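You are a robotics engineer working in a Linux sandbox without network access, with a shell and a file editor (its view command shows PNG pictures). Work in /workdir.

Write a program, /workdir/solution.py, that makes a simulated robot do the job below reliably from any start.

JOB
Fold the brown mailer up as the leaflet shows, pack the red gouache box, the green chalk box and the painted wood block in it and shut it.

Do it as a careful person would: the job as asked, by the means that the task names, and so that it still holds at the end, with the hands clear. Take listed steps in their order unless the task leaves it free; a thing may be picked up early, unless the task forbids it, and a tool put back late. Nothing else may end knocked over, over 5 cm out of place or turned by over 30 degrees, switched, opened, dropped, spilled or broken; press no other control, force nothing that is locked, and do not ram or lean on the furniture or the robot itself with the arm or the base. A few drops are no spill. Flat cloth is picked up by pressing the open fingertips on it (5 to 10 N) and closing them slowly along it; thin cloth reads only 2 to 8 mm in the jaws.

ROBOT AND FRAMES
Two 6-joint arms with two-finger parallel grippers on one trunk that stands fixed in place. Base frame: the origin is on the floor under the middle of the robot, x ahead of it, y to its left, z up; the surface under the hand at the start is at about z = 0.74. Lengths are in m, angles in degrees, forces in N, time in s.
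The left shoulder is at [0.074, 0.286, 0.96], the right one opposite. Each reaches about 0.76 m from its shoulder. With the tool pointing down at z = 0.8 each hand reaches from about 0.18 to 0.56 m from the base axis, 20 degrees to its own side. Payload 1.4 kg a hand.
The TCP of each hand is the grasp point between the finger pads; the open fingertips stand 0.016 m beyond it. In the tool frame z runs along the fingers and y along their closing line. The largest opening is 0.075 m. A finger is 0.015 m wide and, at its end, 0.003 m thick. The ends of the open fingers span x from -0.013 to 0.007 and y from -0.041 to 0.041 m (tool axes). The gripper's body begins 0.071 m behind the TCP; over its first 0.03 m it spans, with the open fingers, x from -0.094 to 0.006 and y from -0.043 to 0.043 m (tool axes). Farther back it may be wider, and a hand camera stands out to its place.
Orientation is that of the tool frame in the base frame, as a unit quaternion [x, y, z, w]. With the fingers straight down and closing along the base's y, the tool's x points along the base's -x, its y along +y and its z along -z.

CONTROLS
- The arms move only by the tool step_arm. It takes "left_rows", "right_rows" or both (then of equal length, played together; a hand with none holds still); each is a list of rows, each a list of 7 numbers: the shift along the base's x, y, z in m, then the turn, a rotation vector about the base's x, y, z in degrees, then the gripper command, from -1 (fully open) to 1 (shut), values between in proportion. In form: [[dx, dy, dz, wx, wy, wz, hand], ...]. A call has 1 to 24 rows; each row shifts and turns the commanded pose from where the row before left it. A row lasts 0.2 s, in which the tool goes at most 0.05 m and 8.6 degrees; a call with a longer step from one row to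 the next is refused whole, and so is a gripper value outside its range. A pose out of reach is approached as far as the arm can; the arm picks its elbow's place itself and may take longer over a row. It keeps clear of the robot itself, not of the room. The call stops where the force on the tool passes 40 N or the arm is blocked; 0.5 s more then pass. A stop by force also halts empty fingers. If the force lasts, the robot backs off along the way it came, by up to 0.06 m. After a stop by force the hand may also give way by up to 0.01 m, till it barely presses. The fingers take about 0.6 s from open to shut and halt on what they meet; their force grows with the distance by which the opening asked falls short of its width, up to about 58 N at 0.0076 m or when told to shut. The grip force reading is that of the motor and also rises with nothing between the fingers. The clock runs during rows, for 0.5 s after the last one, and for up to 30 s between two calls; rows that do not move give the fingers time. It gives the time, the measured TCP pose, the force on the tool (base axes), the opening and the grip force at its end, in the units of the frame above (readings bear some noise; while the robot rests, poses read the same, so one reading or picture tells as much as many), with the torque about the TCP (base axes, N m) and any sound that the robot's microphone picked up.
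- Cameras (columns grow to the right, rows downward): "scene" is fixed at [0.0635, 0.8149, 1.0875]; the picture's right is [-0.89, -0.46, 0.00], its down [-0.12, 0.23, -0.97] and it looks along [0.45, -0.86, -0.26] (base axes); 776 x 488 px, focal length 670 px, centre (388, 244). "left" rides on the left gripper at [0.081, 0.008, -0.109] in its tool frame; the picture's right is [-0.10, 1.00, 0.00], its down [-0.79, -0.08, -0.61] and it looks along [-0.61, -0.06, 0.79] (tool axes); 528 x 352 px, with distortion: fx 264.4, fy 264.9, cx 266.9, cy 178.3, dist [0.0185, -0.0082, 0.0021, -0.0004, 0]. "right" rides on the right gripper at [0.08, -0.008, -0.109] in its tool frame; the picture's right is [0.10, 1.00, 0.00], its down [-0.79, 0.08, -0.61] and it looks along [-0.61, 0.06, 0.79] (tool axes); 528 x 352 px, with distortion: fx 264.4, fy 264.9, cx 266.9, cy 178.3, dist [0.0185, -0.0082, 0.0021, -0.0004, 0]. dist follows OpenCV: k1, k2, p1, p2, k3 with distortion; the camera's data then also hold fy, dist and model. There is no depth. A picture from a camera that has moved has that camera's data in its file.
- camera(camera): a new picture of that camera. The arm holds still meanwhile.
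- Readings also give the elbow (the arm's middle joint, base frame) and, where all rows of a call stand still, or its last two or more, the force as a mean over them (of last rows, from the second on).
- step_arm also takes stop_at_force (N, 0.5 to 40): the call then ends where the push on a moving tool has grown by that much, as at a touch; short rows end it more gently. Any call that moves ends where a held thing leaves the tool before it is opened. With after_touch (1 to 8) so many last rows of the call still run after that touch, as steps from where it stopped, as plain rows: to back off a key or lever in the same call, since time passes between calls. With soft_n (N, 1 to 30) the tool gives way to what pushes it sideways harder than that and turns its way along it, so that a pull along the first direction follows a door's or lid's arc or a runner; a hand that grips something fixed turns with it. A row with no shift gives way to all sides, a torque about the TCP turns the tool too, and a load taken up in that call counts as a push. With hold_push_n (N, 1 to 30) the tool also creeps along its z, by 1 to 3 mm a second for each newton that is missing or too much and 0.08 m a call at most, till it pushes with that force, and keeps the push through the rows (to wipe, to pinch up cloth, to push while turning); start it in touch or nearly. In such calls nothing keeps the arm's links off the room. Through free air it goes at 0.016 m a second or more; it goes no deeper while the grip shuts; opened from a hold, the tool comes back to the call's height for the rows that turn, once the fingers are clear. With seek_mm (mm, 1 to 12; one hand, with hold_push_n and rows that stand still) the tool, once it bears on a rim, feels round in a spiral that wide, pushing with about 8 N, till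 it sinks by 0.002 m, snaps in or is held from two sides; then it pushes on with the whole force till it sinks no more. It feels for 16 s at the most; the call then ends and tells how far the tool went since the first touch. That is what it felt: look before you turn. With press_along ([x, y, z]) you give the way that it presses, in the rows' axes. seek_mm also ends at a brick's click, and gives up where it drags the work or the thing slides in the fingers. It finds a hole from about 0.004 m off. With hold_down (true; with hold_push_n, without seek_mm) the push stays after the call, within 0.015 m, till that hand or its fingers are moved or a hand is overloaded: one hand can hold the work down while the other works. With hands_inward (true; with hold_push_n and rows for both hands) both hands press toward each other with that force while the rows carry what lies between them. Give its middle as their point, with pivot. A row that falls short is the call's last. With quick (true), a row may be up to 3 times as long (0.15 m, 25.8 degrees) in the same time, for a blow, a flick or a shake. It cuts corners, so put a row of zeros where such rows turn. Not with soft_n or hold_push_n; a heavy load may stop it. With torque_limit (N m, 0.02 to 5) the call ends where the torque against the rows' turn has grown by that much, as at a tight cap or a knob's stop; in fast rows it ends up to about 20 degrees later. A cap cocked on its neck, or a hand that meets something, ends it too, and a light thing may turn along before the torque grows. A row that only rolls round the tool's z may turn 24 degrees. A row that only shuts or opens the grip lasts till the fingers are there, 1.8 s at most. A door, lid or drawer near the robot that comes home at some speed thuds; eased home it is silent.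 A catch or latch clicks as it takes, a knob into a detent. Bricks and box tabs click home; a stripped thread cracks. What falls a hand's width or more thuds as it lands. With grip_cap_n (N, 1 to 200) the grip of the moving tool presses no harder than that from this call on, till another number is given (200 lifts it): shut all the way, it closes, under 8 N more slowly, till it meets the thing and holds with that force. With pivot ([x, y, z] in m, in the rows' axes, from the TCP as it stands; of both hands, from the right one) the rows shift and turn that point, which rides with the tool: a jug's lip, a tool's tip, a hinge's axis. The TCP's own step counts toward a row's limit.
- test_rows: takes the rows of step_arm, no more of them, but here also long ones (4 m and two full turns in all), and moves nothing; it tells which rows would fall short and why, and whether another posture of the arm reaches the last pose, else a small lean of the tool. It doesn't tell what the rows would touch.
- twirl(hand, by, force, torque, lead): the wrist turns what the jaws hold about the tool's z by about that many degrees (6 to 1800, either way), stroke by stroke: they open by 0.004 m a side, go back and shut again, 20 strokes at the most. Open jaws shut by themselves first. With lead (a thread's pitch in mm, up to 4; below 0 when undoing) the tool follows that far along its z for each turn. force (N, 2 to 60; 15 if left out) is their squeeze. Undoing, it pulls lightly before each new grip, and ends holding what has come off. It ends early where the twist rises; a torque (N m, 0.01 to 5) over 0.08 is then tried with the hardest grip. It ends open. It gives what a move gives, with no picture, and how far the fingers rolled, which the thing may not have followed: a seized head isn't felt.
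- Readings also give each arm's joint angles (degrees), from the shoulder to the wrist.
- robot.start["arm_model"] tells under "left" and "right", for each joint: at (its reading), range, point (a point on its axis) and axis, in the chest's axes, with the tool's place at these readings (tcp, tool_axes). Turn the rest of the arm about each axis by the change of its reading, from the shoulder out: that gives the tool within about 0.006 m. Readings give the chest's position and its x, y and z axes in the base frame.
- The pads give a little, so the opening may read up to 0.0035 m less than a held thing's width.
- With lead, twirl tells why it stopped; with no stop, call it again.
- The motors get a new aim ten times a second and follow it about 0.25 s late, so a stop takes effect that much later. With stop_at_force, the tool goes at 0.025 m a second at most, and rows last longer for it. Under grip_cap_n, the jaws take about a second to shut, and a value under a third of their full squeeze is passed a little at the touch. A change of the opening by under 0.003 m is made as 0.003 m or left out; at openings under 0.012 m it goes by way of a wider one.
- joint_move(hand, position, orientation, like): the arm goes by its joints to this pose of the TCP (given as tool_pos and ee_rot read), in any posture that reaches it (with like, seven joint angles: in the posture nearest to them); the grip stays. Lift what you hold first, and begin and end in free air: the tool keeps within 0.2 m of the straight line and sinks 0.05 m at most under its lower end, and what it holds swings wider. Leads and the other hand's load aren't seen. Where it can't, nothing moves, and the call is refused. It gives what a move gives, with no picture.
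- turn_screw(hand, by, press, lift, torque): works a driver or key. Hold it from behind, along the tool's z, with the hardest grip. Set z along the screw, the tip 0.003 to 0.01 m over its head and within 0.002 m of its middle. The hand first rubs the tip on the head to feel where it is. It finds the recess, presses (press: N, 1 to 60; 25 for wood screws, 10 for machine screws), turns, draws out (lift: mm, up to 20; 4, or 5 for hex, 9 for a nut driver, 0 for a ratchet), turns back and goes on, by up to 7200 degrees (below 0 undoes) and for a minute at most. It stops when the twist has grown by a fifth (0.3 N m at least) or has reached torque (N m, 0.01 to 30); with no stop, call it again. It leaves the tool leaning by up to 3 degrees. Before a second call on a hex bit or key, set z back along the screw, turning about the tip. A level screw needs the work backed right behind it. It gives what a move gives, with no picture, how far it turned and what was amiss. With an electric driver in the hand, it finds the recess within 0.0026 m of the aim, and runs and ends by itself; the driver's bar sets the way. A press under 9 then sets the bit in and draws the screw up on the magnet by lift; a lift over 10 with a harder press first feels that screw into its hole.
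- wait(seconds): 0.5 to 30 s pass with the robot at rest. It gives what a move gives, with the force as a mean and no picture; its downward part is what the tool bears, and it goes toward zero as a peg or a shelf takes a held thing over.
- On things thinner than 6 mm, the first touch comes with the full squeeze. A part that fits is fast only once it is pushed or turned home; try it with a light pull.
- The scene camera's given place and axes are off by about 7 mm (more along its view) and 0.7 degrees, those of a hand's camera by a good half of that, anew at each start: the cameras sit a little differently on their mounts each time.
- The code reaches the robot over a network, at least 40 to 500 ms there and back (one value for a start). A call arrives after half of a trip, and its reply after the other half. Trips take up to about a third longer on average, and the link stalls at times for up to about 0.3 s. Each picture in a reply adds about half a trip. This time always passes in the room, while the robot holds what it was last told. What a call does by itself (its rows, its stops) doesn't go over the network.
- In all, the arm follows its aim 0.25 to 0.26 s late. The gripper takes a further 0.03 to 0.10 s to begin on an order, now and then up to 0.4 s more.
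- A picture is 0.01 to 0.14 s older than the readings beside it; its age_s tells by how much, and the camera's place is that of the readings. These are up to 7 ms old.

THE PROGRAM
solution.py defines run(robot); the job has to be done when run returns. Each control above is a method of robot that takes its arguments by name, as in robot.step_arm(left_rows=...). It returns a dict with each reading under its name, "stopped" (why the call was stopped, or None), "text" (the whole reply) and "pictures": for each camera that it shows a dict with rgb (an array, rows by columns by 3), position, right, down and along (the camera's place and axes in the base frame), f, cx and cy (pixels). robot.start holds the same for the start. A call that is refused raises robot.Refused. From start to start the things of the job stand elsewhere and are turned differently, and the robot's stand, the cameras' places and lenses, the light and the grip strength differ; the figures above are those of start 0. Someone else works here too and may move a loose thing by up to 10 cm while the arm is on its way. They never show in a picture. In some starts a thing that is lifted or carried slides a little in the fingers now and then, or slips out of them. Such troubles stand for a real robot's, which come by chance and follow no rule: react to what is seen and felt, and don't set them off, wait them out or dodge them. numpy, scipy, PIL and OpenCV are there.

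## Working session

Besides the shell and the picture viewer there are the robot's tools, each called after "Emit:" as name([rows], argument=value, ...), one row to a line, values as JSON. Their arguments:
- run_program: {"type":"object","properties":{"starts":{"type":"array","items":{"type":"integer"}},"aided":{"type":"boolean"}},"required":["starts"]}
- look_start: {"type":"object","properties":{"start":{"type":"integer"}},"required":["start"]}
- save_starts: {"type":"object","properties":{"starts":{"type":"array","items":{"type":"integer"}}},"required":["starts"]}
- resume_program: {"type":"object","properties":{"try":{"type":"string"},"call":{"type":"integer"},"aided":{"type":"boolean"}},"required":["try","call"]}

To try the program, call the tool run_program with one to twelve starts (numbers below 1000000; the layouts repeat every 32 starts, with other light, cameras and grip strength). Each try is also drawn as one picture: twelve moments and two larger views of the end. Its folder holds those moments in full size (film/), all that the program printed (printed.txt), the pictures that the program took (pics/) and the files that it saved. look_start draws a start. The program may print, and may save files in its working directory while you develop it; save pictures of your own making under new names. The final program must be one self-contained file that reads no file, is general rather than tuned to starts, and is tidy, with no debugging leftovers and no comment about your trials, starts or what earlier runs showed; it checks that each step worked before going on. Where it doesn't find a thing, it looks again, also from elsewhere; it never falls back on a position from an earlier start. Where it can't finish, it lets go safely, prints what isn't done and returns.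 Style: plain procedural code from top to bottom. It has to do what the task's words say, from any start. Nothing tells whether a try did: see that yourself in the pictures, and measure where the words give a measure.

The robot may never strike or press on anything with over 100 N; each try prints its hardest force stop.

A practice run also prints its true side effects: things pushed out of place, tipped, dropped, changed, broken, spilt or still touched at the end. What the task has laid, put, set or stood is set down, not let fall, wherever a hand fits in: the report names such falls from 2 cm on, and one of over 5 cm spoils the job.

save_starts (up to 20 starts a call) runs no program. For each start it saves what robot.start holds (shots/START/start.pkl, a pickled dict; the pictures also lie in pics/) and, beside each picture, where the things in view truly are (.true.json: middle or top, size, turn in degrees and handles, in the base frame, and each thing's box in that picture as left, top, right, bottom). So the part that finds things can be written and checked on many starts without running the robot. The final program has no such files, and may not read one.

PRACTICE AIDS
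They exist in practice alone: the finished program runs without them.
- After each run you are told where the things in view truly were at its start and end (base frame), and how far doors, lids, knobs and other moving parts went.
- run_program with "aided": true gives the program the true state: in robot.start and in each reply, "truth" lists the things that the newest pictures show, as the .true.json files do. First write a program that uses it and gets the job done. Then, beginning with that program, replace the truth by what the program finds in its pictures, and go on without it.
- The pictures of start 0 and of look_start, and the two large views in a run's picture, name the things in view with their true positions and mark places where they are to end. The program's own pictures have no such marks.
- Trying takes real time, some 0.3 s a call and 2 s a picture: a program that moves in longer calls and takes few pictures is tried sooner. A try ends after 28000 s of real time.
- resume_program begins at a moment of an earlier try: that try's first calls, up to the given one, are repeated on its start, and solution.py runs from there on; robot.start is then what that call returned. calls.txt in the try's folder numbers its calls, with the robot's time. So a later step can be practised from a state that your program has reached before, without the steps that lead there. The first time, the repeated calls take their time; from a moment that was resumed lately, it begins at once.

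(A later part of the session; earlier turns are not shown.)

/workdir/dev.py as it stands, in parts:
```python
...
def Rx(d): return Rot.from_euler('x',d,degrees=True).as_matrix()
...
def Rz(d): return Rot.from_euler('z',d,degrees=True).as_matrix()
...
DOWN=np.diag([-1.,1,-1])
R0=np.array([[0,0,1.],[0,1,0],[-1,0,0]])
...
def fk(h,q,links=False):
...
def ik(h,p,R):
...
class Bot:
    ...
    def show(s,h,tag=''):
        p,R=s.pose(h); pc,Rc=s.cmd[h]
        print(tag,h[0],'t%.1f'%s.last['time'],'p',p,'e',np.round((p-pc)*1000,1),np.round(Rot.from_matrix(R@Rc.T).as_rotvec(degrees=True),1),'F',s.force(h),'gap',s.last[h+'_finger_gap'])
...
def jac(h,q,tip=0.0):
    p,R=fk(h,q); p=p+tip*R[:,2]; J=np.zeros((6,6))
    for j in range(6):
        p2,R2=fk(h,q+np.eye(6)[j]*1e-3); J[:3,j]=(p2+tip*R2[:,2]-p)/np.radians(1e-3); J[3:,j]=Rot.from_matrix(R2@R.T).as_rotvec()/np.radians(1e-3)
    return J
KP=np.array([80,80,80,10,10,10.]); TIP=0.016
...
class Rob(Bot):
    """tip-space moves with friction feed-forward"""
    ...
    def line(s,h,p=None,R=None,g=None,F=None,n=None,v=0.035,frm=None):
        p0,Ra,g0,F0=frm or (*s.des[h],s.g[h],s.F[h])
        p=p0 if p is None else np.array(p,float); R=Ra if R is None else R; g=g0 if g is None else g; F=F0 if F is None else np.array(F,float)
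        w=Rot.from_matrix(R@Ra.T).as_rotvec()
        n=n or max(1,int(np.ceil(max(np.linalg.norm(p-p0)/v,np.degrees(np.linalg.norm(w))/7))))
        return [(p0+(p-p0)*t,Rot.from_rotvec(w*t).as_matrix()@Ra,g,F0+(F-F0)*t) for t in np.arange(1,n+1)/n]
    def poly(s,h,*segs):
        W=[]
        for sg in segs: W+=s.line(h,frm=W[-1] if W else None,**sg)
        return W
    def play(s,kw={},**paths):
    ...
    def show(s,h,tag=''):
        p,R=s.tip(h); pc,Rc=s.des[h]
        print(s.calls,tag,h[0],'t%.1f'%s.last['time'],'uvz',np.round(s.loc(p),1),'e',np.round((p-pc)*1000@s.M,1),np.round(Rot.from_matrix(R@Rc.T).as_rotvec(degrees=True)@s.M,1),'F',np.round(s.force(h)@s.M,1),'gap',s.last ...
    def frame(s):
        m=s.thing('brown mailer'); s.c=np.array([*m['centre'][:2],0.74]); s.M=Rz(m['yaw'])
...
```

View /workdir/v/a.png

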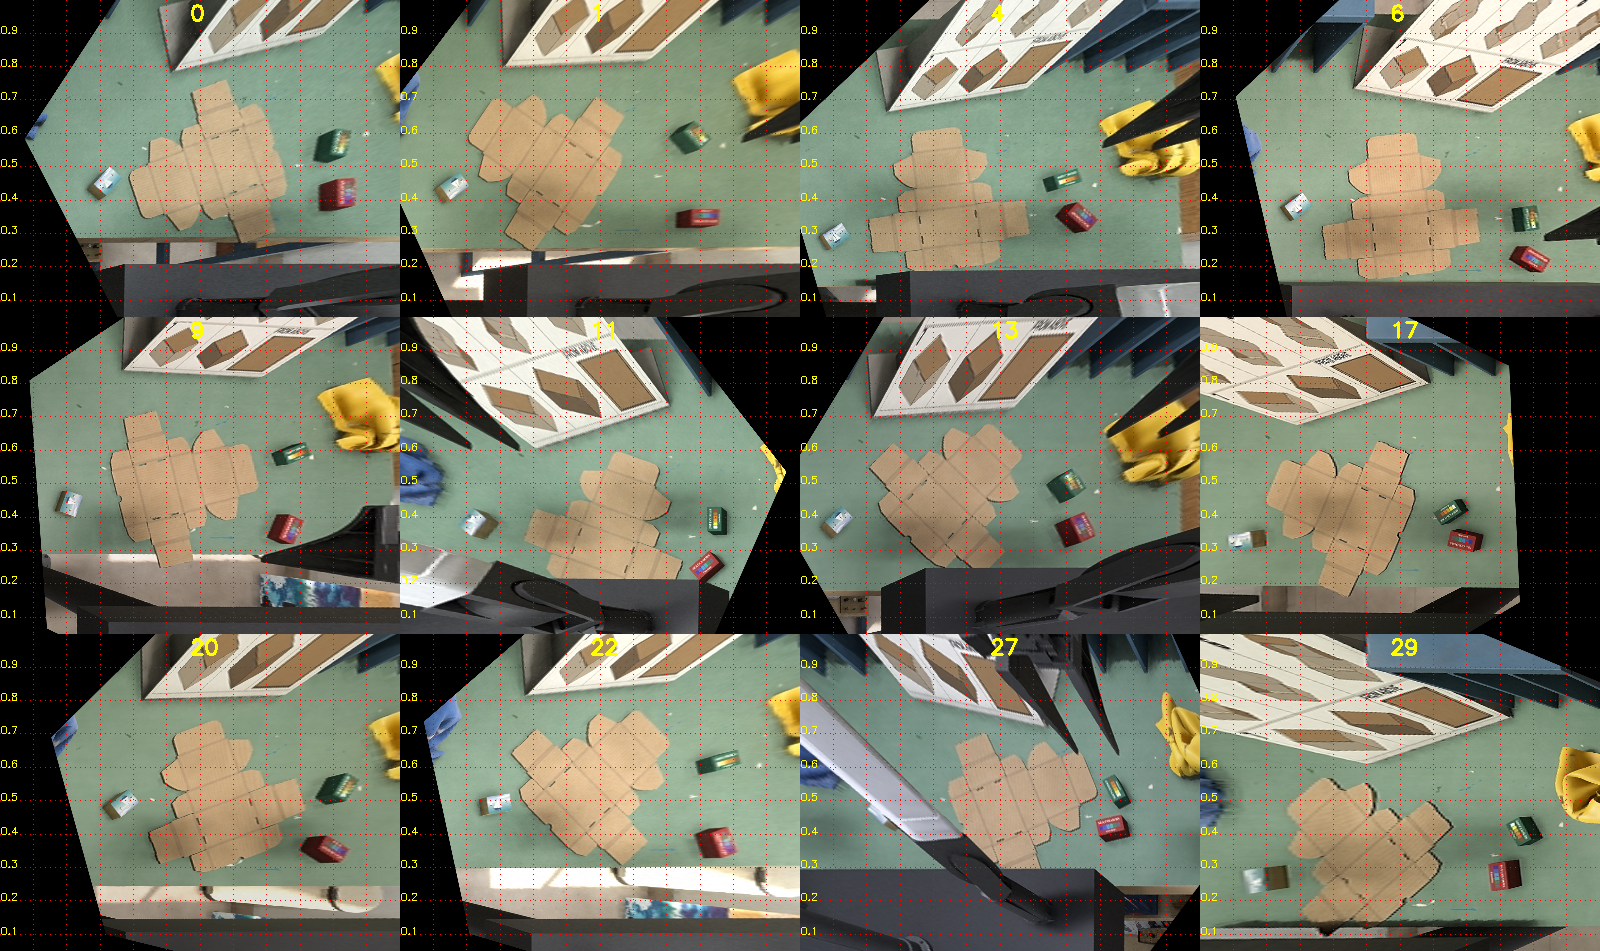

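```bash
cd /workdir
cat > sim.py <<'E'
"""Home-made stand-in for the robot and the mailer, for designing motions."""
import numpy as np, mujoco, cv2, json, pickle, copy
from scipy.spatial import ConvexHull
from scipy.spatial.transform import Rotation as Rot
from dev import fk, ik, jac, Rz, R0
H=('left','right'); DT=0.001
def mirror(P): return [(-u,v) for u,v in P[::-1]]
def rect(u0,u1,v0,v1): return [(u0,v0),(u1,v0),(u1,v1),(u0,v1)]
# name: parent, pivot(u,v), axis, outline, hinge length
PAN={'base':(None,(0,0),None,rect(-90.7,90.7,-56.5,56.5),0),
 'front wall':('base',(0,-56.5),(-1,0,0),rect(-87.4,87.4,-125,-56.5),175),
 'back wall':('base',(0,56.5),(1,0,0),rect(-87.4,87.4,56.5,125.7),175),
 'lid':('back wall',(0,125.7),(1,0,0),rect(-79.7,79.7,125.7,235.3),160),
 'tuck flap':('lid',(0,235.3),(1,0,0),[(-76,235.3),(76,235.3),(76,282),(71,294),(59,299),(-59,299),(-71,294),(-76,282)],152)}
for sd,s in(('right',1),('left',-1)):
    f=(lambda P:P) if s>0 else mirror; ax=(0,-s,0)
    ear=[(87.4,60),(139,60),(141.5,62),(141.5,107),(118,122.5),(87.4,122.5)]
    PAN[sd+' back ear']=('back wall',(87.4*s,91.7),ax,f(ear),63)
    PAN[sd+' front ear']=('front wall',(87.4*s,-91.7),ax,f([(u,-v) for u,v in ear[::-1]]),63)
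    PAN[sd+' outer wall']=('base',(90.7*s,0),ax,f(rect(90.7,159.8,-57.5,57.5)),113)
    PAN[sd+' wall top']=(sd+' outer wall',(159.8*s,0),ax,f(rect(159.8,166.7,-52,52)),104)
    PAN[sd+' inner wall']=(sd+' wall top',(166.7*s,0),ax,f([(166.7,-52),(233,-51),(233,51),(166.7,52)]),104)
    PAN[sd+' lid wing']=('lid',(79.7*s,179),ax,f([(79.7,128),(100,131),(120,143),(135,160),(143,176),(143,208),(79.7,231)]),103)
ITEMS={'red gouache box':((78,46,17),(150,30,40)),'green chalk box':((72,42,16),(15,80,55)),'painted wood block':((66,50,16),(150,195,215))}
def fpiece(levels,s):
    return np.array([(x,s*y,z) for z,x0,y0,y1 in levels for x in(x0,6) for y in(y0,y1)])/1000
FING=[[(16,-5,0,2.2),(0,-24,0,4.8),(-10,-34,0,6.5)],[(-10,-34,0,6.5),(-20,-44,.3,10),(-34,-64,1,17)],[(-34,-64,1,17),(-46,-97,2,22),(-55,-97,2,24)],[(-55,-50,2,24),(-70,-50,2,24)]]
def box(c,h): return np.array([(c[0]+a*h[0],c[1]+b*h[1],c[2]+d*h[2]) for a in(-1,1) for b in(-1,1) for d in(-1,1)],float)
def cyl(a,b,r,n=8):
    a=np.array(a,float);b=np.array(b,float);d=(b-a)/np.linalg.norm(b-a);e=np.cross(d,[.3,.5,.8]);e/=np.linalg.norm(e);f=np.cross(d,e)
    return np.array([p+r*(e*np.cos(t)+f*np.sin(t)) for p in(a,b) for t in np.arange(n)*2*np.pi/n])
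def faces(V):
    h=ConvexHull(V); out={}
    for eq,s in zip(h.equations,h.simplices): out.setdefault(tuple(np.round(eq,4)),set()).update(s)
    F=[]
    for eq,ix in out.items():
        n=np.array(eq[:3]); P=V[list(ix)]; c=P.mean(0); e=P[0]-c; f=np.cross(n,e); F.append((n,P[np.argsort(np.arctan2((P-c)@f,(P-c)@e))]))
    return F
S=lambda x:' '.join('%.6g'%v for v in np.ravel(x))
CAMS={'left':([.081,.008,-.109],[[-.0995,.995,0],[-.7885,-.0789,-.6099],[-.6069,-.0607,.7925]]),'right':([.08,-.008,-.109],[[.0995,.995,0],[-.7885,.0789,-.6099],[-.6069,.0607,.7925]])}
class Refused(Exception): pass
class Sim:
    Refused=Refused
    def __init__(s,start=15,mailer=None,err=0,seed=0,mu=1.0,kc=0.8,keep=0.56,edge=None,aided=True,render=True,fric=1.0):
        rng=s.rng=np.random.default_rng(seed); st=pickle.load(open(f'/workdir/shots/{start}/start.pkl','rb')); T={}
        for c in('scene','left','right'):
            for t in json.load(open(f'/workdir/shots/{start}/pics/000_{c}.true.json'))['things']: T[t['name']]=t
        mx,my,yaw=mailer or (*T['brown mailer']['centre'][:2],T['brown mailer']['yaw'])
        s.edge=edge or EDGE.get(start,mx-0.19); s.keep=keep; s.aided=aided; s.render=render; s.vis=[]; A=[]
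        def geom(body,V,col,fr=0.5,mass=None,ct=1,ca=1,pr=0,name=''):
            n=len(A); A.append(f'<mesh name="m{n}" vertex="{S(V)}"/>'); s.vis.append((body,faces(np.array(V)),col,np.array(V)))
            return f'<geom name="{name}#{n}" type="mesh" mesh="m{n}" friction="{fr} .005 .0001" priority="{pr}" contype="{ct}" conaffinity="{ca}" mass="{mass or 0}"/>'
        W=f'<geom name="table" type="box" pos="{s.edge+.5} 0 .69" size=".5 .9 .05" friction=".6 .005 .0001"/>'; s.vis.append(('world',faces(box((s.edge+.5,0,.72),(.5,.9,.02))),(120,160,135),None))
        W+=geom('world',box((.045,0,.8615),(.105,.5,.0315)),(55,55,60),name='platform')
        lx=s.edge+.5; W+=geom('world',np.array([(lx+a,y,z) for y in(-.2,.2) for a,z in((0,.74),(.004,.74),(.17,1.02),(.174,1.02))]),(235,235,228),name='leaflet')
        I=lambda m,p=(0,0,0),i=1e-3:f'<inertial pos="{S(p)}" mass="{m}" diaginertia="{i} {i} {i}"/>'
        s.fr={}
        for h in H:
            g=1 if h=='right' else -1; ct=2 if g>0 else 4; kw=dict(ct=ct,ca=7-ct)
            fl=np.radians([.3,1.45,1.0,1.7,1.5,1.8])*[80,80,80,10,10,10]*fric*(1+err*rng.uniform(-.2,.2,6)); s.fr[h]=fl
            J=lambda j,ax:f'<joint name="{h}{j}" axis="{S(ax)}" armature="{.032 if j<3 else .003}" damping="{5 if j<3 else 1.2}" frictionloss="{fl[j]}" solreffriction=".004 1" solimpfriction=".99 .999 .001" stiffness="{80 if j<3 else 10}" ref="{90 if j in(2,4) else 0}"/>'
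            B=lambda n,p:f'<body name="{h}{n}" pos="{S(p)}" gravcomp="1">'
            W+=B(0,(.06,-.3*g,.96))+J(0,(0,0,g))+I(.3)+geom(h+'0',cyl((0,0,-.065),(0,0,.03),.04),(50,50,52),ct=0,ca=0)
            W+=B(1,(.02,0,0))+J(1,(0,1,0))+I(1.47,(0,0,.13),.01)+geom(h+'1',cyl((0,0,0),(0,0,.28),.035),(215,215,215),name=h+' upper',ct=0,ca=0)
            W+=B(2,(0,0,.264))+J(2,(0,1,0))+I(.98,(.12,0,.05),.006)+geom(h+'2',cyl((0,0,.05),(.245,0,.06),.032),(215,215,215),name=h+' fore',**kw)
            W+=B(3,(.245,0,.06))+J(3,(0,1,0))+I(.47,(.05,0,.04))+geom(h+'3',cyl((0,-.035,0),(0,.035,0),.032),(50,50,52),name=h+' wrist',**kw)+geom(h+'3',cyl((.074,0,.03),(.074,0,.095),.031),(50,50,52),name=h+' motor',**kw)
            W+=B(4,(.074,0,0))+J(4,(0,0,-g))+I(.4,(.01,0,0))+geom(h+'4',cyl((-.025,0,0),(.04,0,0),.029),(50,50,52),name=h+' wrist',**kw)
            W+=B(5,(0,0,0))+J(5,(g,0,0))+I(.55,(.07,0,0))
            t=h+'tool'; W+=f'<body name="{t}" pos=".1663 0 -.044" xyaxes="0 0 -1 0 1 0" gravcomp="1">'
            W+=geom(t,box((-.044,0,-.078),(.05,.043,.007)),(50,50,52),name=h+' body',**kw)+geom(t,cyl((-.044,0,-.085),(-.044,0,-.128),.029),(50,50,52),name=h+' body',**kw)+geom(t,box((-.083,0,-.097),(.01,.012,.013)),(50,50,52),name=h+' body',**kw)
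            n0=len(s.vis); W+=geom(t,cyl((-.02,0,-.122),(.08,-.008*g,-.122),.005,4),(50,50,52),name=h+' stalk',**kw)+geom(t,box((.089,-.008*g,-.12),(.014,.014,.014)),(50,50,52),name=h+' camera',**kw)
            s.__dict__.setdefault('own',{})[h]=(n0,n0+1)
            for k in(1,-1):
                W+=f'<body name="{h}f{k}" gravcomp="1"><joint name="{h}f{k}" type="slide" axis="0 {k} 0" armature=".3" damping="150"/>'+I(.07,(-.03,0,-.04),1e-4)+''.join(geom(f'{h}f{k}',fpiece(L,k),(45,45,48),fr=mu,pr=1,name=f'{h} finger{k}.{i}',**kw) for i,L in enumerate(FING))+'</body>'
            W+='</body>'*7
        def panel(n):
            par,pv,ax,P,L=PAN[n]; P=np.array(P,float); V=np.array([(*(p-pv),z) for p in P for z in(-1.5,1.5)])/1000; m=ConvexHull(P).volume*.45e-6
            if par: o=f'<body name="{n}" pos="{S((np.array(pv)-PAN[par][1])/1000)} 0"><joint name="{n}" axis="{S(ax)}" stiffness="{kc*L/1000}" damping="{L*2e-5}" armature="2e-5" range="-60 178"/>'
            else: o=f'<body name="base" pos="{mx} {my} .7415" euler="0 0 {yaw}"><freejoint/>'
            return o+geom(n,V,(195,160,118),fr=.4,mass=m,name=n)+''.join(panel(c) for c in PAN if PAN[c][0]==n)+'</body>'
        W+=panel('base')
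        for n,(sz,col) in ITEMS.items():
            t=T[n]; W+=f'<body name="{n}" pos="{S(t["centre"][:2])} {.74+sz[2]/2000}" euler="0 0 {t["yaw"]}"><freejoint/>'+geom(n,box((0,0,0),np.array(sz)/2000),col,mass=.05,name=n)+'</body>'
        X=''.join(f'<exclude body1="{a}" body2="{b}"/>' for sd in H for a,b in[(sd+' outer wall',sd+' inner wall'),('back wall',sd+' lid wing'),(sd+' back ear',sd+' lid wing'),(sd+' back ear','lid'),(sd+' back ear',sd+' front ear')])
        E=''.join(f'<joint joint1="{h}f1" joint2="{h}f-1" solref=".003 1" solimp=".99 .999 .001"/>' for h in H)
        s.m=m=mujoco.MjModel.from_xml_string(f'<mujoco><option timestep="{DT}" integrator="implicitfast" cone="elliptic" impratio="20" noslip_iterations="2"><flag multiccd="enable"/></option><default><geom solref=".003 1" solimp=".97 .995 .0005"/></default><asset>{"".join(A)}</asset><worldbody>{W}</worldbody><contact>{X}</contact><equality>{E}</equality></mujoco>')
        s.d=d=mujoco.MjData(m); s.qa={h:[m.joint(f'{h}{j}').qposadr[0] for j in range(6)] for h in H}
        s.fa={h:[(m.joint(f'{h}f{k}').qposadr[0],m.joint(f'{h}f{k}').dofadr[0]) for k in(1,-1)] for h in H}
        s.cr=[n for n in PAN if n!='base']; s.ca=np.array([m.joint(n).qposadr[0] for n in s.cr]); s.cd=np.array([m.joint(n).dofadr[0] for n in s.cr])
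        s.off={}; s.mount={}; s.cmd={}; s.g={}; s.gs={}; s.qc={}
        for h in H:
            s.cmd[h]=(np.array(st[h+'_tool_pos']),Rot.from_quat(st[h+'_ee_rot']).as_matrix()); q=ik(h,*s.cmd[h])[0]; s.qc[h]=q
            o=rng.normal(0,2.3,6)*[.6,.5,.7,1.2,1,1.2]; J=jac(h,ik(h,np.array([.36,.1 if h=='left' else -.1,.78]),np.diag([-1.,1,-1]))[0])[:3,:3]; Jf=jac(h,ik(h,np.array([.36,.1 if h=='left' else -.1,.78]),np.diag([-1.,1,-1]))[0])[:3]
            o[:3]-=np.degrees(np.linalg.solve(J,Jf@np.radians(o)-rng.normal(0,.003,3))); s.off[h]=o*err
            s.mount[h]=(err*rng.normal(0,.0023,3),Rot.from_rotvec(err*rng.normal(0,.25,3),degrees=True).as_matrix())
            d.qpos[s.qa[h]]=m.qpos_spring[s.qa[h]]=np.radians(q+s.off[h]); s.g[h]=-1; s.gs[h]=.075
            for a,_ in s.fa[h]: d.qpos[a]=.0375
        s.scene={k:v for k,v in st['pictures']['scene'].items() if k!='rgb'}; s.mount['scene']=(err*rng.normal(0,.004,3),Rot.from_rotvec(err*rng.normal(0,.4,3),degrees=True).as_matrix())
        s.lock={h:False for h in H}; s.sounds=[]; s.t=0; s.queue=[]; s.film=[]; s.filmdt=None; s.touch={}; s.peak=0; s.cap={h:58 for h in H}; s.F={h:np.zeros(3) for h in H}; s.ncalls=0; s.amin=np.zeros(len(s.cr)); s.amax=np.zeros(len(s.cr)); s.hook=None
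        s.gname=[m.geom(i).name.split('#')[0] for i in range(m.ngeom)]
        mujoco.mj_forward(m,d); s.run(.1); s.t=0; s.start=s.reply(); s.start['pictures']={c:s.picture(c) for c in('scene',)+H} if render else {}
    def ang(s): return dict(zip(s.cr,np.degrees(s.d.qpos[s.ca])))
    def run(s,T,target=None):
        m,d=s.m,s.d; n=int(round(T/.005)); q0=dict(s.qc); f6=np.zeros(6)
        for i in range(n):
            if target: s.qc={h:q0[h]+(target[h]-q0[h])*(i+1)/n for h in H}
            s.queue.append((dict(s.qc),dict(s.g))); qc,g=s.queue[0] if len(s.queue)<30 else s.queue.pop(0)
            for h in H:
                m.qpos_spring[s.qa[h]]=np.radians(qc[h]+s.off[h]); want=.0375*(1-g[h]) if g[h]<1 else -.008
                s.gs[h]+=np.clip(want-s.gs[h],-.000625,.000625); gap=sum(d.qpos[a] for a,_ in s.fa[h])
                f=np.clip(7600*(s.gs[h]-gap),-s.cap[h],58)+(20000*-gap if gap<0 else 0)
                for _,a in s.fa[h]: d.qfrc_applied[a]=f
            th=d.qpos[s.ca]; r=m.qpos_spring[s.ca]; y=np.radians(15)
            r=np.maximum(r,s.keep*(th-y)*(th>y)-(th<=y)*9); r=np.minimum(r,th+y+np.abs(r)*.5); m.qpos_spring[s.ca]=r
            s.amin=np.minimum(s.amin,th); s.amax=np.maximum(s.amax,th)
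            for h in H:
                i0,i1,i2=[s.cr.index(h+x) for x in(' outer wall',' wall top',' inner wall')]; a=th[[i0,i1,i2]]
                tip=-69.1*np.cos(a[0])-6.9*np.cos(a[0]+a[1])-67*np.cos(a.sum()); z=69.1*np.sin(a[0])+6.9*np.sin(a[0]+a[1])+67*np.sin(a.sum())
                if not s.lock[h] and a.sum()>4.3 and tip<10.5 and z<5:
                    s.lock[h]=True; s.sounds.append('click')
                    for k in(i0,i1,i2): j=m.joint(s.cr[k]); j.stiffness[0]=3; m.dof_damping[s.cd[k]]=.02
                if s.lock[h]: m.qpos_spring[s.ca[[i0,i1,i2]]]=np.pi/2
            mujoco.mj_step(m,d,5); s.t+=.005
            if i%4==0:
                F={h:np.zeros(3) for h in H}
                for k in range(d.ncon):
                    c=d.contact[k]; a,b=s.gname[c.geom1],s.gname[c.geom2]
                    ra,rb=[x.split()[-1].startswith(('finger','body','camera','stalk','wrist','motor','fore')) for x in(a,b)]
                    if ra or rb or 'leaflet' in(a,b) or 'platform' in(a,b):
                        mujoco.mj_contactForce(m,d,k,f6); f=c.frame.reshape(3,3).T@f6[:3]
                        if ra: F[a.split()[0]]-=f
                        if rb: F[b.split()[0]]+=f
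                        key=(a,b) if ra else (b,a); s.touch[key]=max(s.touch.get(key,0),f6[0])
                s.F=F; s.peak=max(s.peak,*[np.linalg.norm(f) for f in F.values()])
            if s.filmdt and s.t>=len(s.film)*s.filmdt+s.film0: s.film.append((s.t,d.xpos.copy(),d.xmat.copy(),s.ang()))
    def record(s,dt): s.film=[]; s.filmdt=dt; s.film0=s.t
    def q(s,h): return np.degrees(s.d.qpos[s.qa[h]])-s.off[h]
    def gap(s,h): return max(0,sum(s.d.qpos[a] for a,_ in s.fa[h]))
    def truth(s):
        out=[]
        for n,b in[('brown mailer','base')]+[(n,n) for n in ITEMS]:
            b=s.d.body(b); R=b.xmat.reshape(3,3); out.append(dict(name=n,centre=b.xpos.tolist(),yaw=round(float(np.degrees(np.arctan2(R[1,0],R[0,0]))),1),tilt=round(float(np.degrees(np.arccos(min(1,R[2,2]))))),size=list(np.array(ITEMS.get(n,[(181,113,3)])[0])/1000)))
        return out+[dict(name='brown mailer '+n,now=round(float(a),1)) for n,a in s.ang().items()]
    def reply(s,stopped=None,note=''):
        r=dict(stopped=stopped,time=round(s.t,1),pictures={},text='time: %.1f'%s.t+note+(''.join('\nsound: '+x for x in s.sounds))); s.sounds=[]
        for h in H:
            q=s.q(h); p,R=fk(h,q); r.update({h+'_tool_pos':np.round(p,4).tolist(),h+'_ee_rot':np.round(Rot.from_matrix(R).as_quat(),3).tolist(),h+'_contact_force':np.round(s.F[h],1).tolist(),h+'_finger_gap':round(s.gap(h),4),h+'_gripper_force':round(max(0,-s.d.qfrc_applied[s.fa[h][0][1]]),1),h+'_joint angles':np.round(np.insert(q,2,0),1).tolist()})
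        if s.aided: r['truth']=s.truth()
        s.ncalls+=1
        if s.hook: s.hook(s)
        return r
    def step_arm(s,left_rows=None,right_rows=None,grip_cap_n=None,stop_at_force=None):
        rows={h:v for h,v in zip(H,(left_rows,right_rows)) if v}; n=len(next(iter(rows.values()))); assert 1<=n<=24 and all(len(v)==n for v in rows.values())
        for h,v in rows.items():
            if grip_cap_n: s.cap[h]=min(58,grip_cap_n)
            for x in v:
                if np.linalg.norm(x[:3])>.05 or np.linalg.norm(x[3:6])>8.6 or abs(x[6])>1: raise Refused('row too long')
        s.run(.1); note=''
        for i in range(n):
            tg=dict(s.qc)
            for h,v in rows.items():
                x=v[i]; c=(s.cmd[h][0]+x[:3],Rot.from_rotvec(x[3:6],degrees=True).as_matrix()@s.cmd[h][1]); q,mg=ik(h,*c)
                if mg<0: note+=f'\n{h} hand out of reach, approached as far as the arm can: row {i+1} {q}'; continue
                s.cmd[h]=c; tg[h]=q; s.g[h]=x[6]
            s.run(.2,tg)
            if note: break
        s.run(.5); return s.reply(note=note)
    def wait(s,seconds): s.run(seconds); return s.reply()
    def camera(s,camera):
        s.run(.1); r=dict(stopped=None,text='taken',pictures={camera:s.picture(camera) if s.render else None}); s.ncalls+=1
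        if s.aided: r['truth']=s.truth()
        return r
    def picture(s,c):
        dp,dR=s.mount[c]
        if c=='scene':
            cam=dict(s.scene); A=dR@np.array([cam['right'],cam['down'],cam['along']]).T; p=cam['position']+dp; size=(776,488); skip=()
        else:
            pc,Ac=map(np.array,CAMS[c]); p,R=fk(c,s.q(c)); A=R@Ac.T
            cam=dict(position=p+R@pc,right=A[:,0],down=A[:,1],along=A[:,2],f=264.4,fy=264.4,cx=266.9,cy=178.3,dist=np.zeros(5),age_s=.03)
            p,R=fk(c,s.q(c)+s.off[c]); p=p+R@(pc+dp); A=R@dR@Ac.T; size=(528,352); skip=s.own[c]
        im=s.draw(p,A,cam['f']*2,(cam['cx']*2+.5,cam['cy']*2+.5),(size[0]*2,size[1]*2),skip=skip)
        im=cv2.GaussianBlur(cv2.resize(im,size,interpolation=cv2.INTER_AREA),(0,0),.6)+s.rng.normal(0,2.5,(size[1],size[0],3))
        cam['rgb']=np.clip(im,0,255).astype('u1'); return cam
    def draw(s,p,A,f,c,size,xs=None,skip=(),outline=False):
        xp,xm=xs or (s.d.xpos,s.d.xmat); im=np.full((size[1],size[0],3),(170,165,160),'f4'); Z=np.zeros((size[1],size[0]),'f4'); light=np.array([-.35,.45,.82])
        X=((np.arange(size[0])-c[0])/f).astype('f4'); Y=((np.arange(size[1])-c[1])/f).astype('f4')
        for k,(b,F,col,_) in enumerate(s.vis):
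            if k in skip: continue
            i=s.m.body(b).id; R=xm[i].reshape(3,3); Rc=A.T@R; t=A.T@(xp[i]-p)
            for n,P in F:
                Q=P@Rc.T+t; nc=Rc@n; dd=nc@Q[0]
                if dd>-1e-6 or Q[:,2].max()<.02: continue
                if Q[:,2].min()<.02:
                    L=[]
                    for a,e in zip(Q,np.roll(Q,-1,0)):
                        if a[2]>=.02: L.append(a)
                        if (a[2]>=.02)!=(e[2]>=.02): L.append(a+(e-a)*(.02-a[2])/(e[2]-a[2]))
                    Q=np.array(L)
                g=Q[:,:2]/Q[:,2:]*f+c; x0,y0=np.maximum(np.floor(g.min(0)).astype(int),0); x1,y1=np.minimum(np.ceil(g.max(0)).astype(int)+1,size)
                if x1<=x0 or y1<=y0: continue
                mk=np.zeros((y1-y0,x1-x0),'u1'); pts=np.round((g-(x0,y0))*16).astype('i4'); cv2.fillConvexPoly(mk,pts,1,shift=4)
                if outline: cv2.polylines(mk,[pts],True,2,shift=4)
                w=np.minimum((nc[0]*X[None,x0:x1]+nc[1]*Y[y0:y1,None]+nc[2])/dd,1/Q[:,2].min()); ok=(mk>0)&(w>Z[y0:y1,x0:x1]); Z[y0:y1,x0:x1][ok]=w[ok]
                sh=.55+.2*(R@n)[2]+.3*max(0,(R@n)@light); sh*=.45 if b in PAN and abs(n[2])<.5 else 1
                cc=np.array(col)*sh*(2.2 if outline and col[0]<60 and b not in ITEMS else 1)
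                if outline and b.startswith('left') and b not in PAN: cc=cc*(.8,.9,1.35)
                im[y0:y1,x0:x1][ok]=cc
                if outline: im[y0:y1,x0:x1][ok&(mk==2)]=cc*.6
        return im
    def view(s,az=200,el=30,dist=.6,at=None,size=(400,320),xs=None):
        at=(xs[0] if xs else s.d.xpos)[s.m.body('base').id]+[0,0,.06] if at is None else np.array(at); a,e=np.radians([az,el]); z=-np.array([np.cos(a)*np.cos(e),np.sin(a)*np.cos(e),np.sin(e)]); x=np.cross(z,[0,0,1]); x/=np.linalg.norm(x)
        return np.clip(s.draw(at-z*dist,np.c_[x,np.cross(z,x),z],size[0]*1.45,(size[0]/2,size[1]/2),size,xs,skip=(1,),outline=True),0,255).astype('u1')[...,::-1].copy()
    def sheet(s,name='v/f.png',n=12,cols=4,t0=None,t1=None,**kw):
        F=[f for f in s.film if (t0 is None or f[0]>=t0) and (t1 is None or f[0]<=t1)]; ims=[]
        for i in np.linspace(0,len(F)-1,n).round().astype(int):
            t,xp,xm,a=F[i]; im=s.view(xs=(xp,xm),**kw); cv2.putText(im,'%.1f'%t,(4,16),0,.55,(0,0,255),2); ims.append(im)
        cv2.imwrite('/workdir/'+name,np.vstack([np.hstack(ims[i:i+cols]) for i in range(0,n,cols)]))
    def touched(s,least=.05):
        t=s.touch; s.touch={}; p=s.peak; s.peak=0; return 'peak %.0f '%p+'; '.join(f'{a}|{b} {f:.1f}' for (a,b),f in t.items() if f>least)
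    def snapshot(s): return copy.deepcopy({k:v for k,v in s.__dict__.items() if k not in('vis','film','hook')})
    def restore(s,snap): s.__dict__.update(copy.deepcopy(snap))
EDGE={0:.28,1:.25,4:.16,6:.15,9:.29,11:.14,13:.2,17:.19,20:.245,22:.3,27:.25,29:.12,15:.235}
E
cat > t1.py <<'E'
from sim import *
from dev import *
import os,time
os.makedirs('/tmp/w',exist_ok=True); os.chdir('/tmp/w')
t0=time.time(); s=Sim(15,render=False); b=Rob(s); b.frame(); W=b.W; M=b.M; L='left';R='right'; s.record(.2)
B=M@Rz(90); RL=B@Rx(-15)@DOWN; o=-RL[:,1]*0.0375/2; RR=B@Rx(25)@DOWN
def P(a,r): a=np.radians(a); return W(-87.4-r*np.cos(a),-85,r*np.sin(a))+o
b.play(left=b.poly(L,dict(p=W(-152,-85,60)+o,R=RL,g=0),dict(p=W(-152,-85,18)+o,n=3)),right=b.poly(R,dict(p=W(30,-10,60),R=RR,g=1),dict(p=W(30,-10,15),n=3),dict(p=W(30,-10,3),n=3),dict(F=[0,0,-12],n=3))); b.show(L); b.show(R)
b.play(left=b.poly(L,dict(p=W(-152,-85,8)+o,n=2),dict(p=W(-152,-85,0)+o,n=3),dict(F=[0,0,-3],n=2),dict(p=W(-141,-85,0)+o,n=4),dict(F=M@[6,0,-3],n=6))); b.show(L,' push')
b.play(left=b.line(L,W(-141,-85,2)+o,F=M@[5,0,0],n=5)); b.show(L,2)
b.play(left=b.line(L,W(-140,-85,8)+o,F=M@[4,0,0],n=4)); b.show(L,8)
b.play(left=b.poly(L,dict(F=M@[9,0,0],n=3),dict(p=P(18,54),n=4))); b.show(L,18)
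b.play(left=b.poly(L,dict(p=P(30,52),F=M@[6,0,0],n=3),dict(p=P(38,42),F=[0,0,0],n=3),dict(p=P(50,40),n=2))); b.show(L,50)
print(s.touched(),time.time()-t0,s.t); s.sheet(n=4,az=170)
E
python3 t1.py
```

```text
1  l t5.4 uvz [-135.7  -85.8   21. ] e [-1.8 -0.8 -1.8] [-0.3  0.2  0.1] F [0. 0. 0.] gap 0.0375 {} (0, 0, 2, -86.0, 0)
1  r t5.4 uvz [ 27.4 -12.3   3.5] e [-2.6 -2.3  0.5] [-0.2  0.1  0.4] F [ 0.7 -0.1 13.7] gap 0 {} (0, 0, 2, -86.0, 0)
2  push l t9.4 uvz [-122.9  -85.7    5.4] e [ 0.  -0.7  0.6] [-0.2  0.5  0.3] F [-5.6 -0.   3.7] gap 0.0378 {} (0, 0, 2, -86.0, 0)
3 2 l t11.0 uvz [-122.8  -85.7    5.4] e [ 0.1 -0.7 -1.4] [-0.2  0.5  0.3] F [-3.8 -0.1  0. ] gap 0.0377 {} (0, 0, 2, -86.0, 0)
4 8 l t12.4 uvz [-122.4  -85.6   12.8] e [-0.6 -0.6 -0. ] [0.  0.4 0.3] F [-3.8 -0.1  0.3] gap 0.0377 {'left front ear': 7.7} (0, 0, 2, -86.0, 0)
5 18 l t14.4 uvz [-118.6  -85.8   25.8] e [ 2.  -0.8  4.3] [-0.1 -0.1  0.1] F [-8.8 -0.6  3. ] gap 0.038 {'left front ear': 21.8} (1, 0, 2, -85.9, 0)
6 50 l t16.6 uvz [-115.2  -85.7   31. ] e [-20.2  -0.7  -4.5] [-0.1  4.4  0.3] F [-3.8  0.9  1.8] gap 0.0377 {'left front ear': 29.4} (1, 0, 2, -85.8, 0)
peak 39 right finger1.0|base 9.2; right finger-1.0|base 9.1; left finger1.0|table 37.4; left finger1.0|left front ear 9.1 8.777669906616211 16.600000000000982
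```

View /workdir/v/f.png

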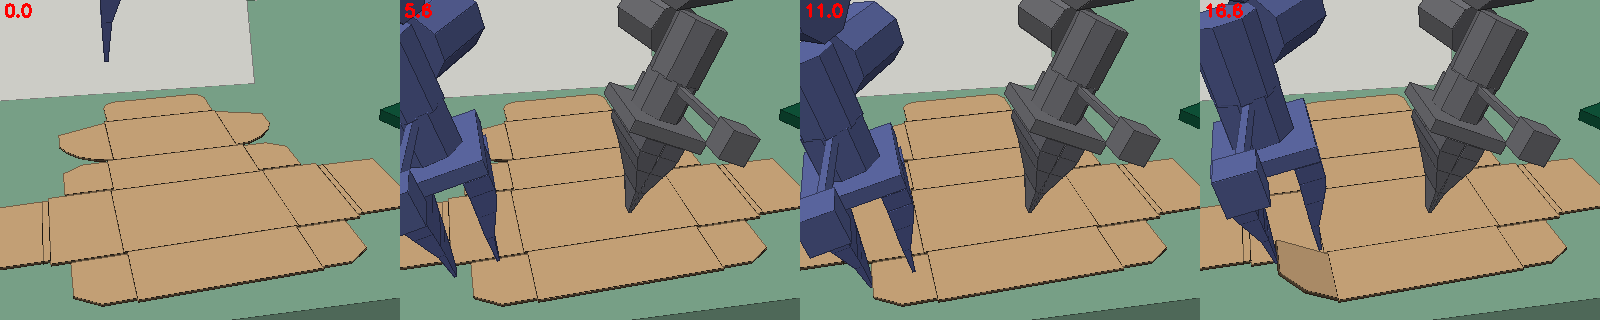

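```bash
cd /workdir; ls; wc -l *.py
```

```text
__pycache__
cal1.py
cal_obs.pkl
dev.py
env.py
fing.py
fit0.py
geo.py
k1.py
kin0.py
last
pics
rect.py
runs
sheet.py
shots
sim.py
solution.py
start0
states
t1.py
v
   37 cal1.py
  144 dev.py
   16 env.py
   18 fing.py
   46 fit0.py
   18 geo.py
   14 k1.py
   15 kin0.py
   19 rect.py
   12 sheet.py
  222 sim.py
   19 solution.py
   14 t1.py
  594 total
```

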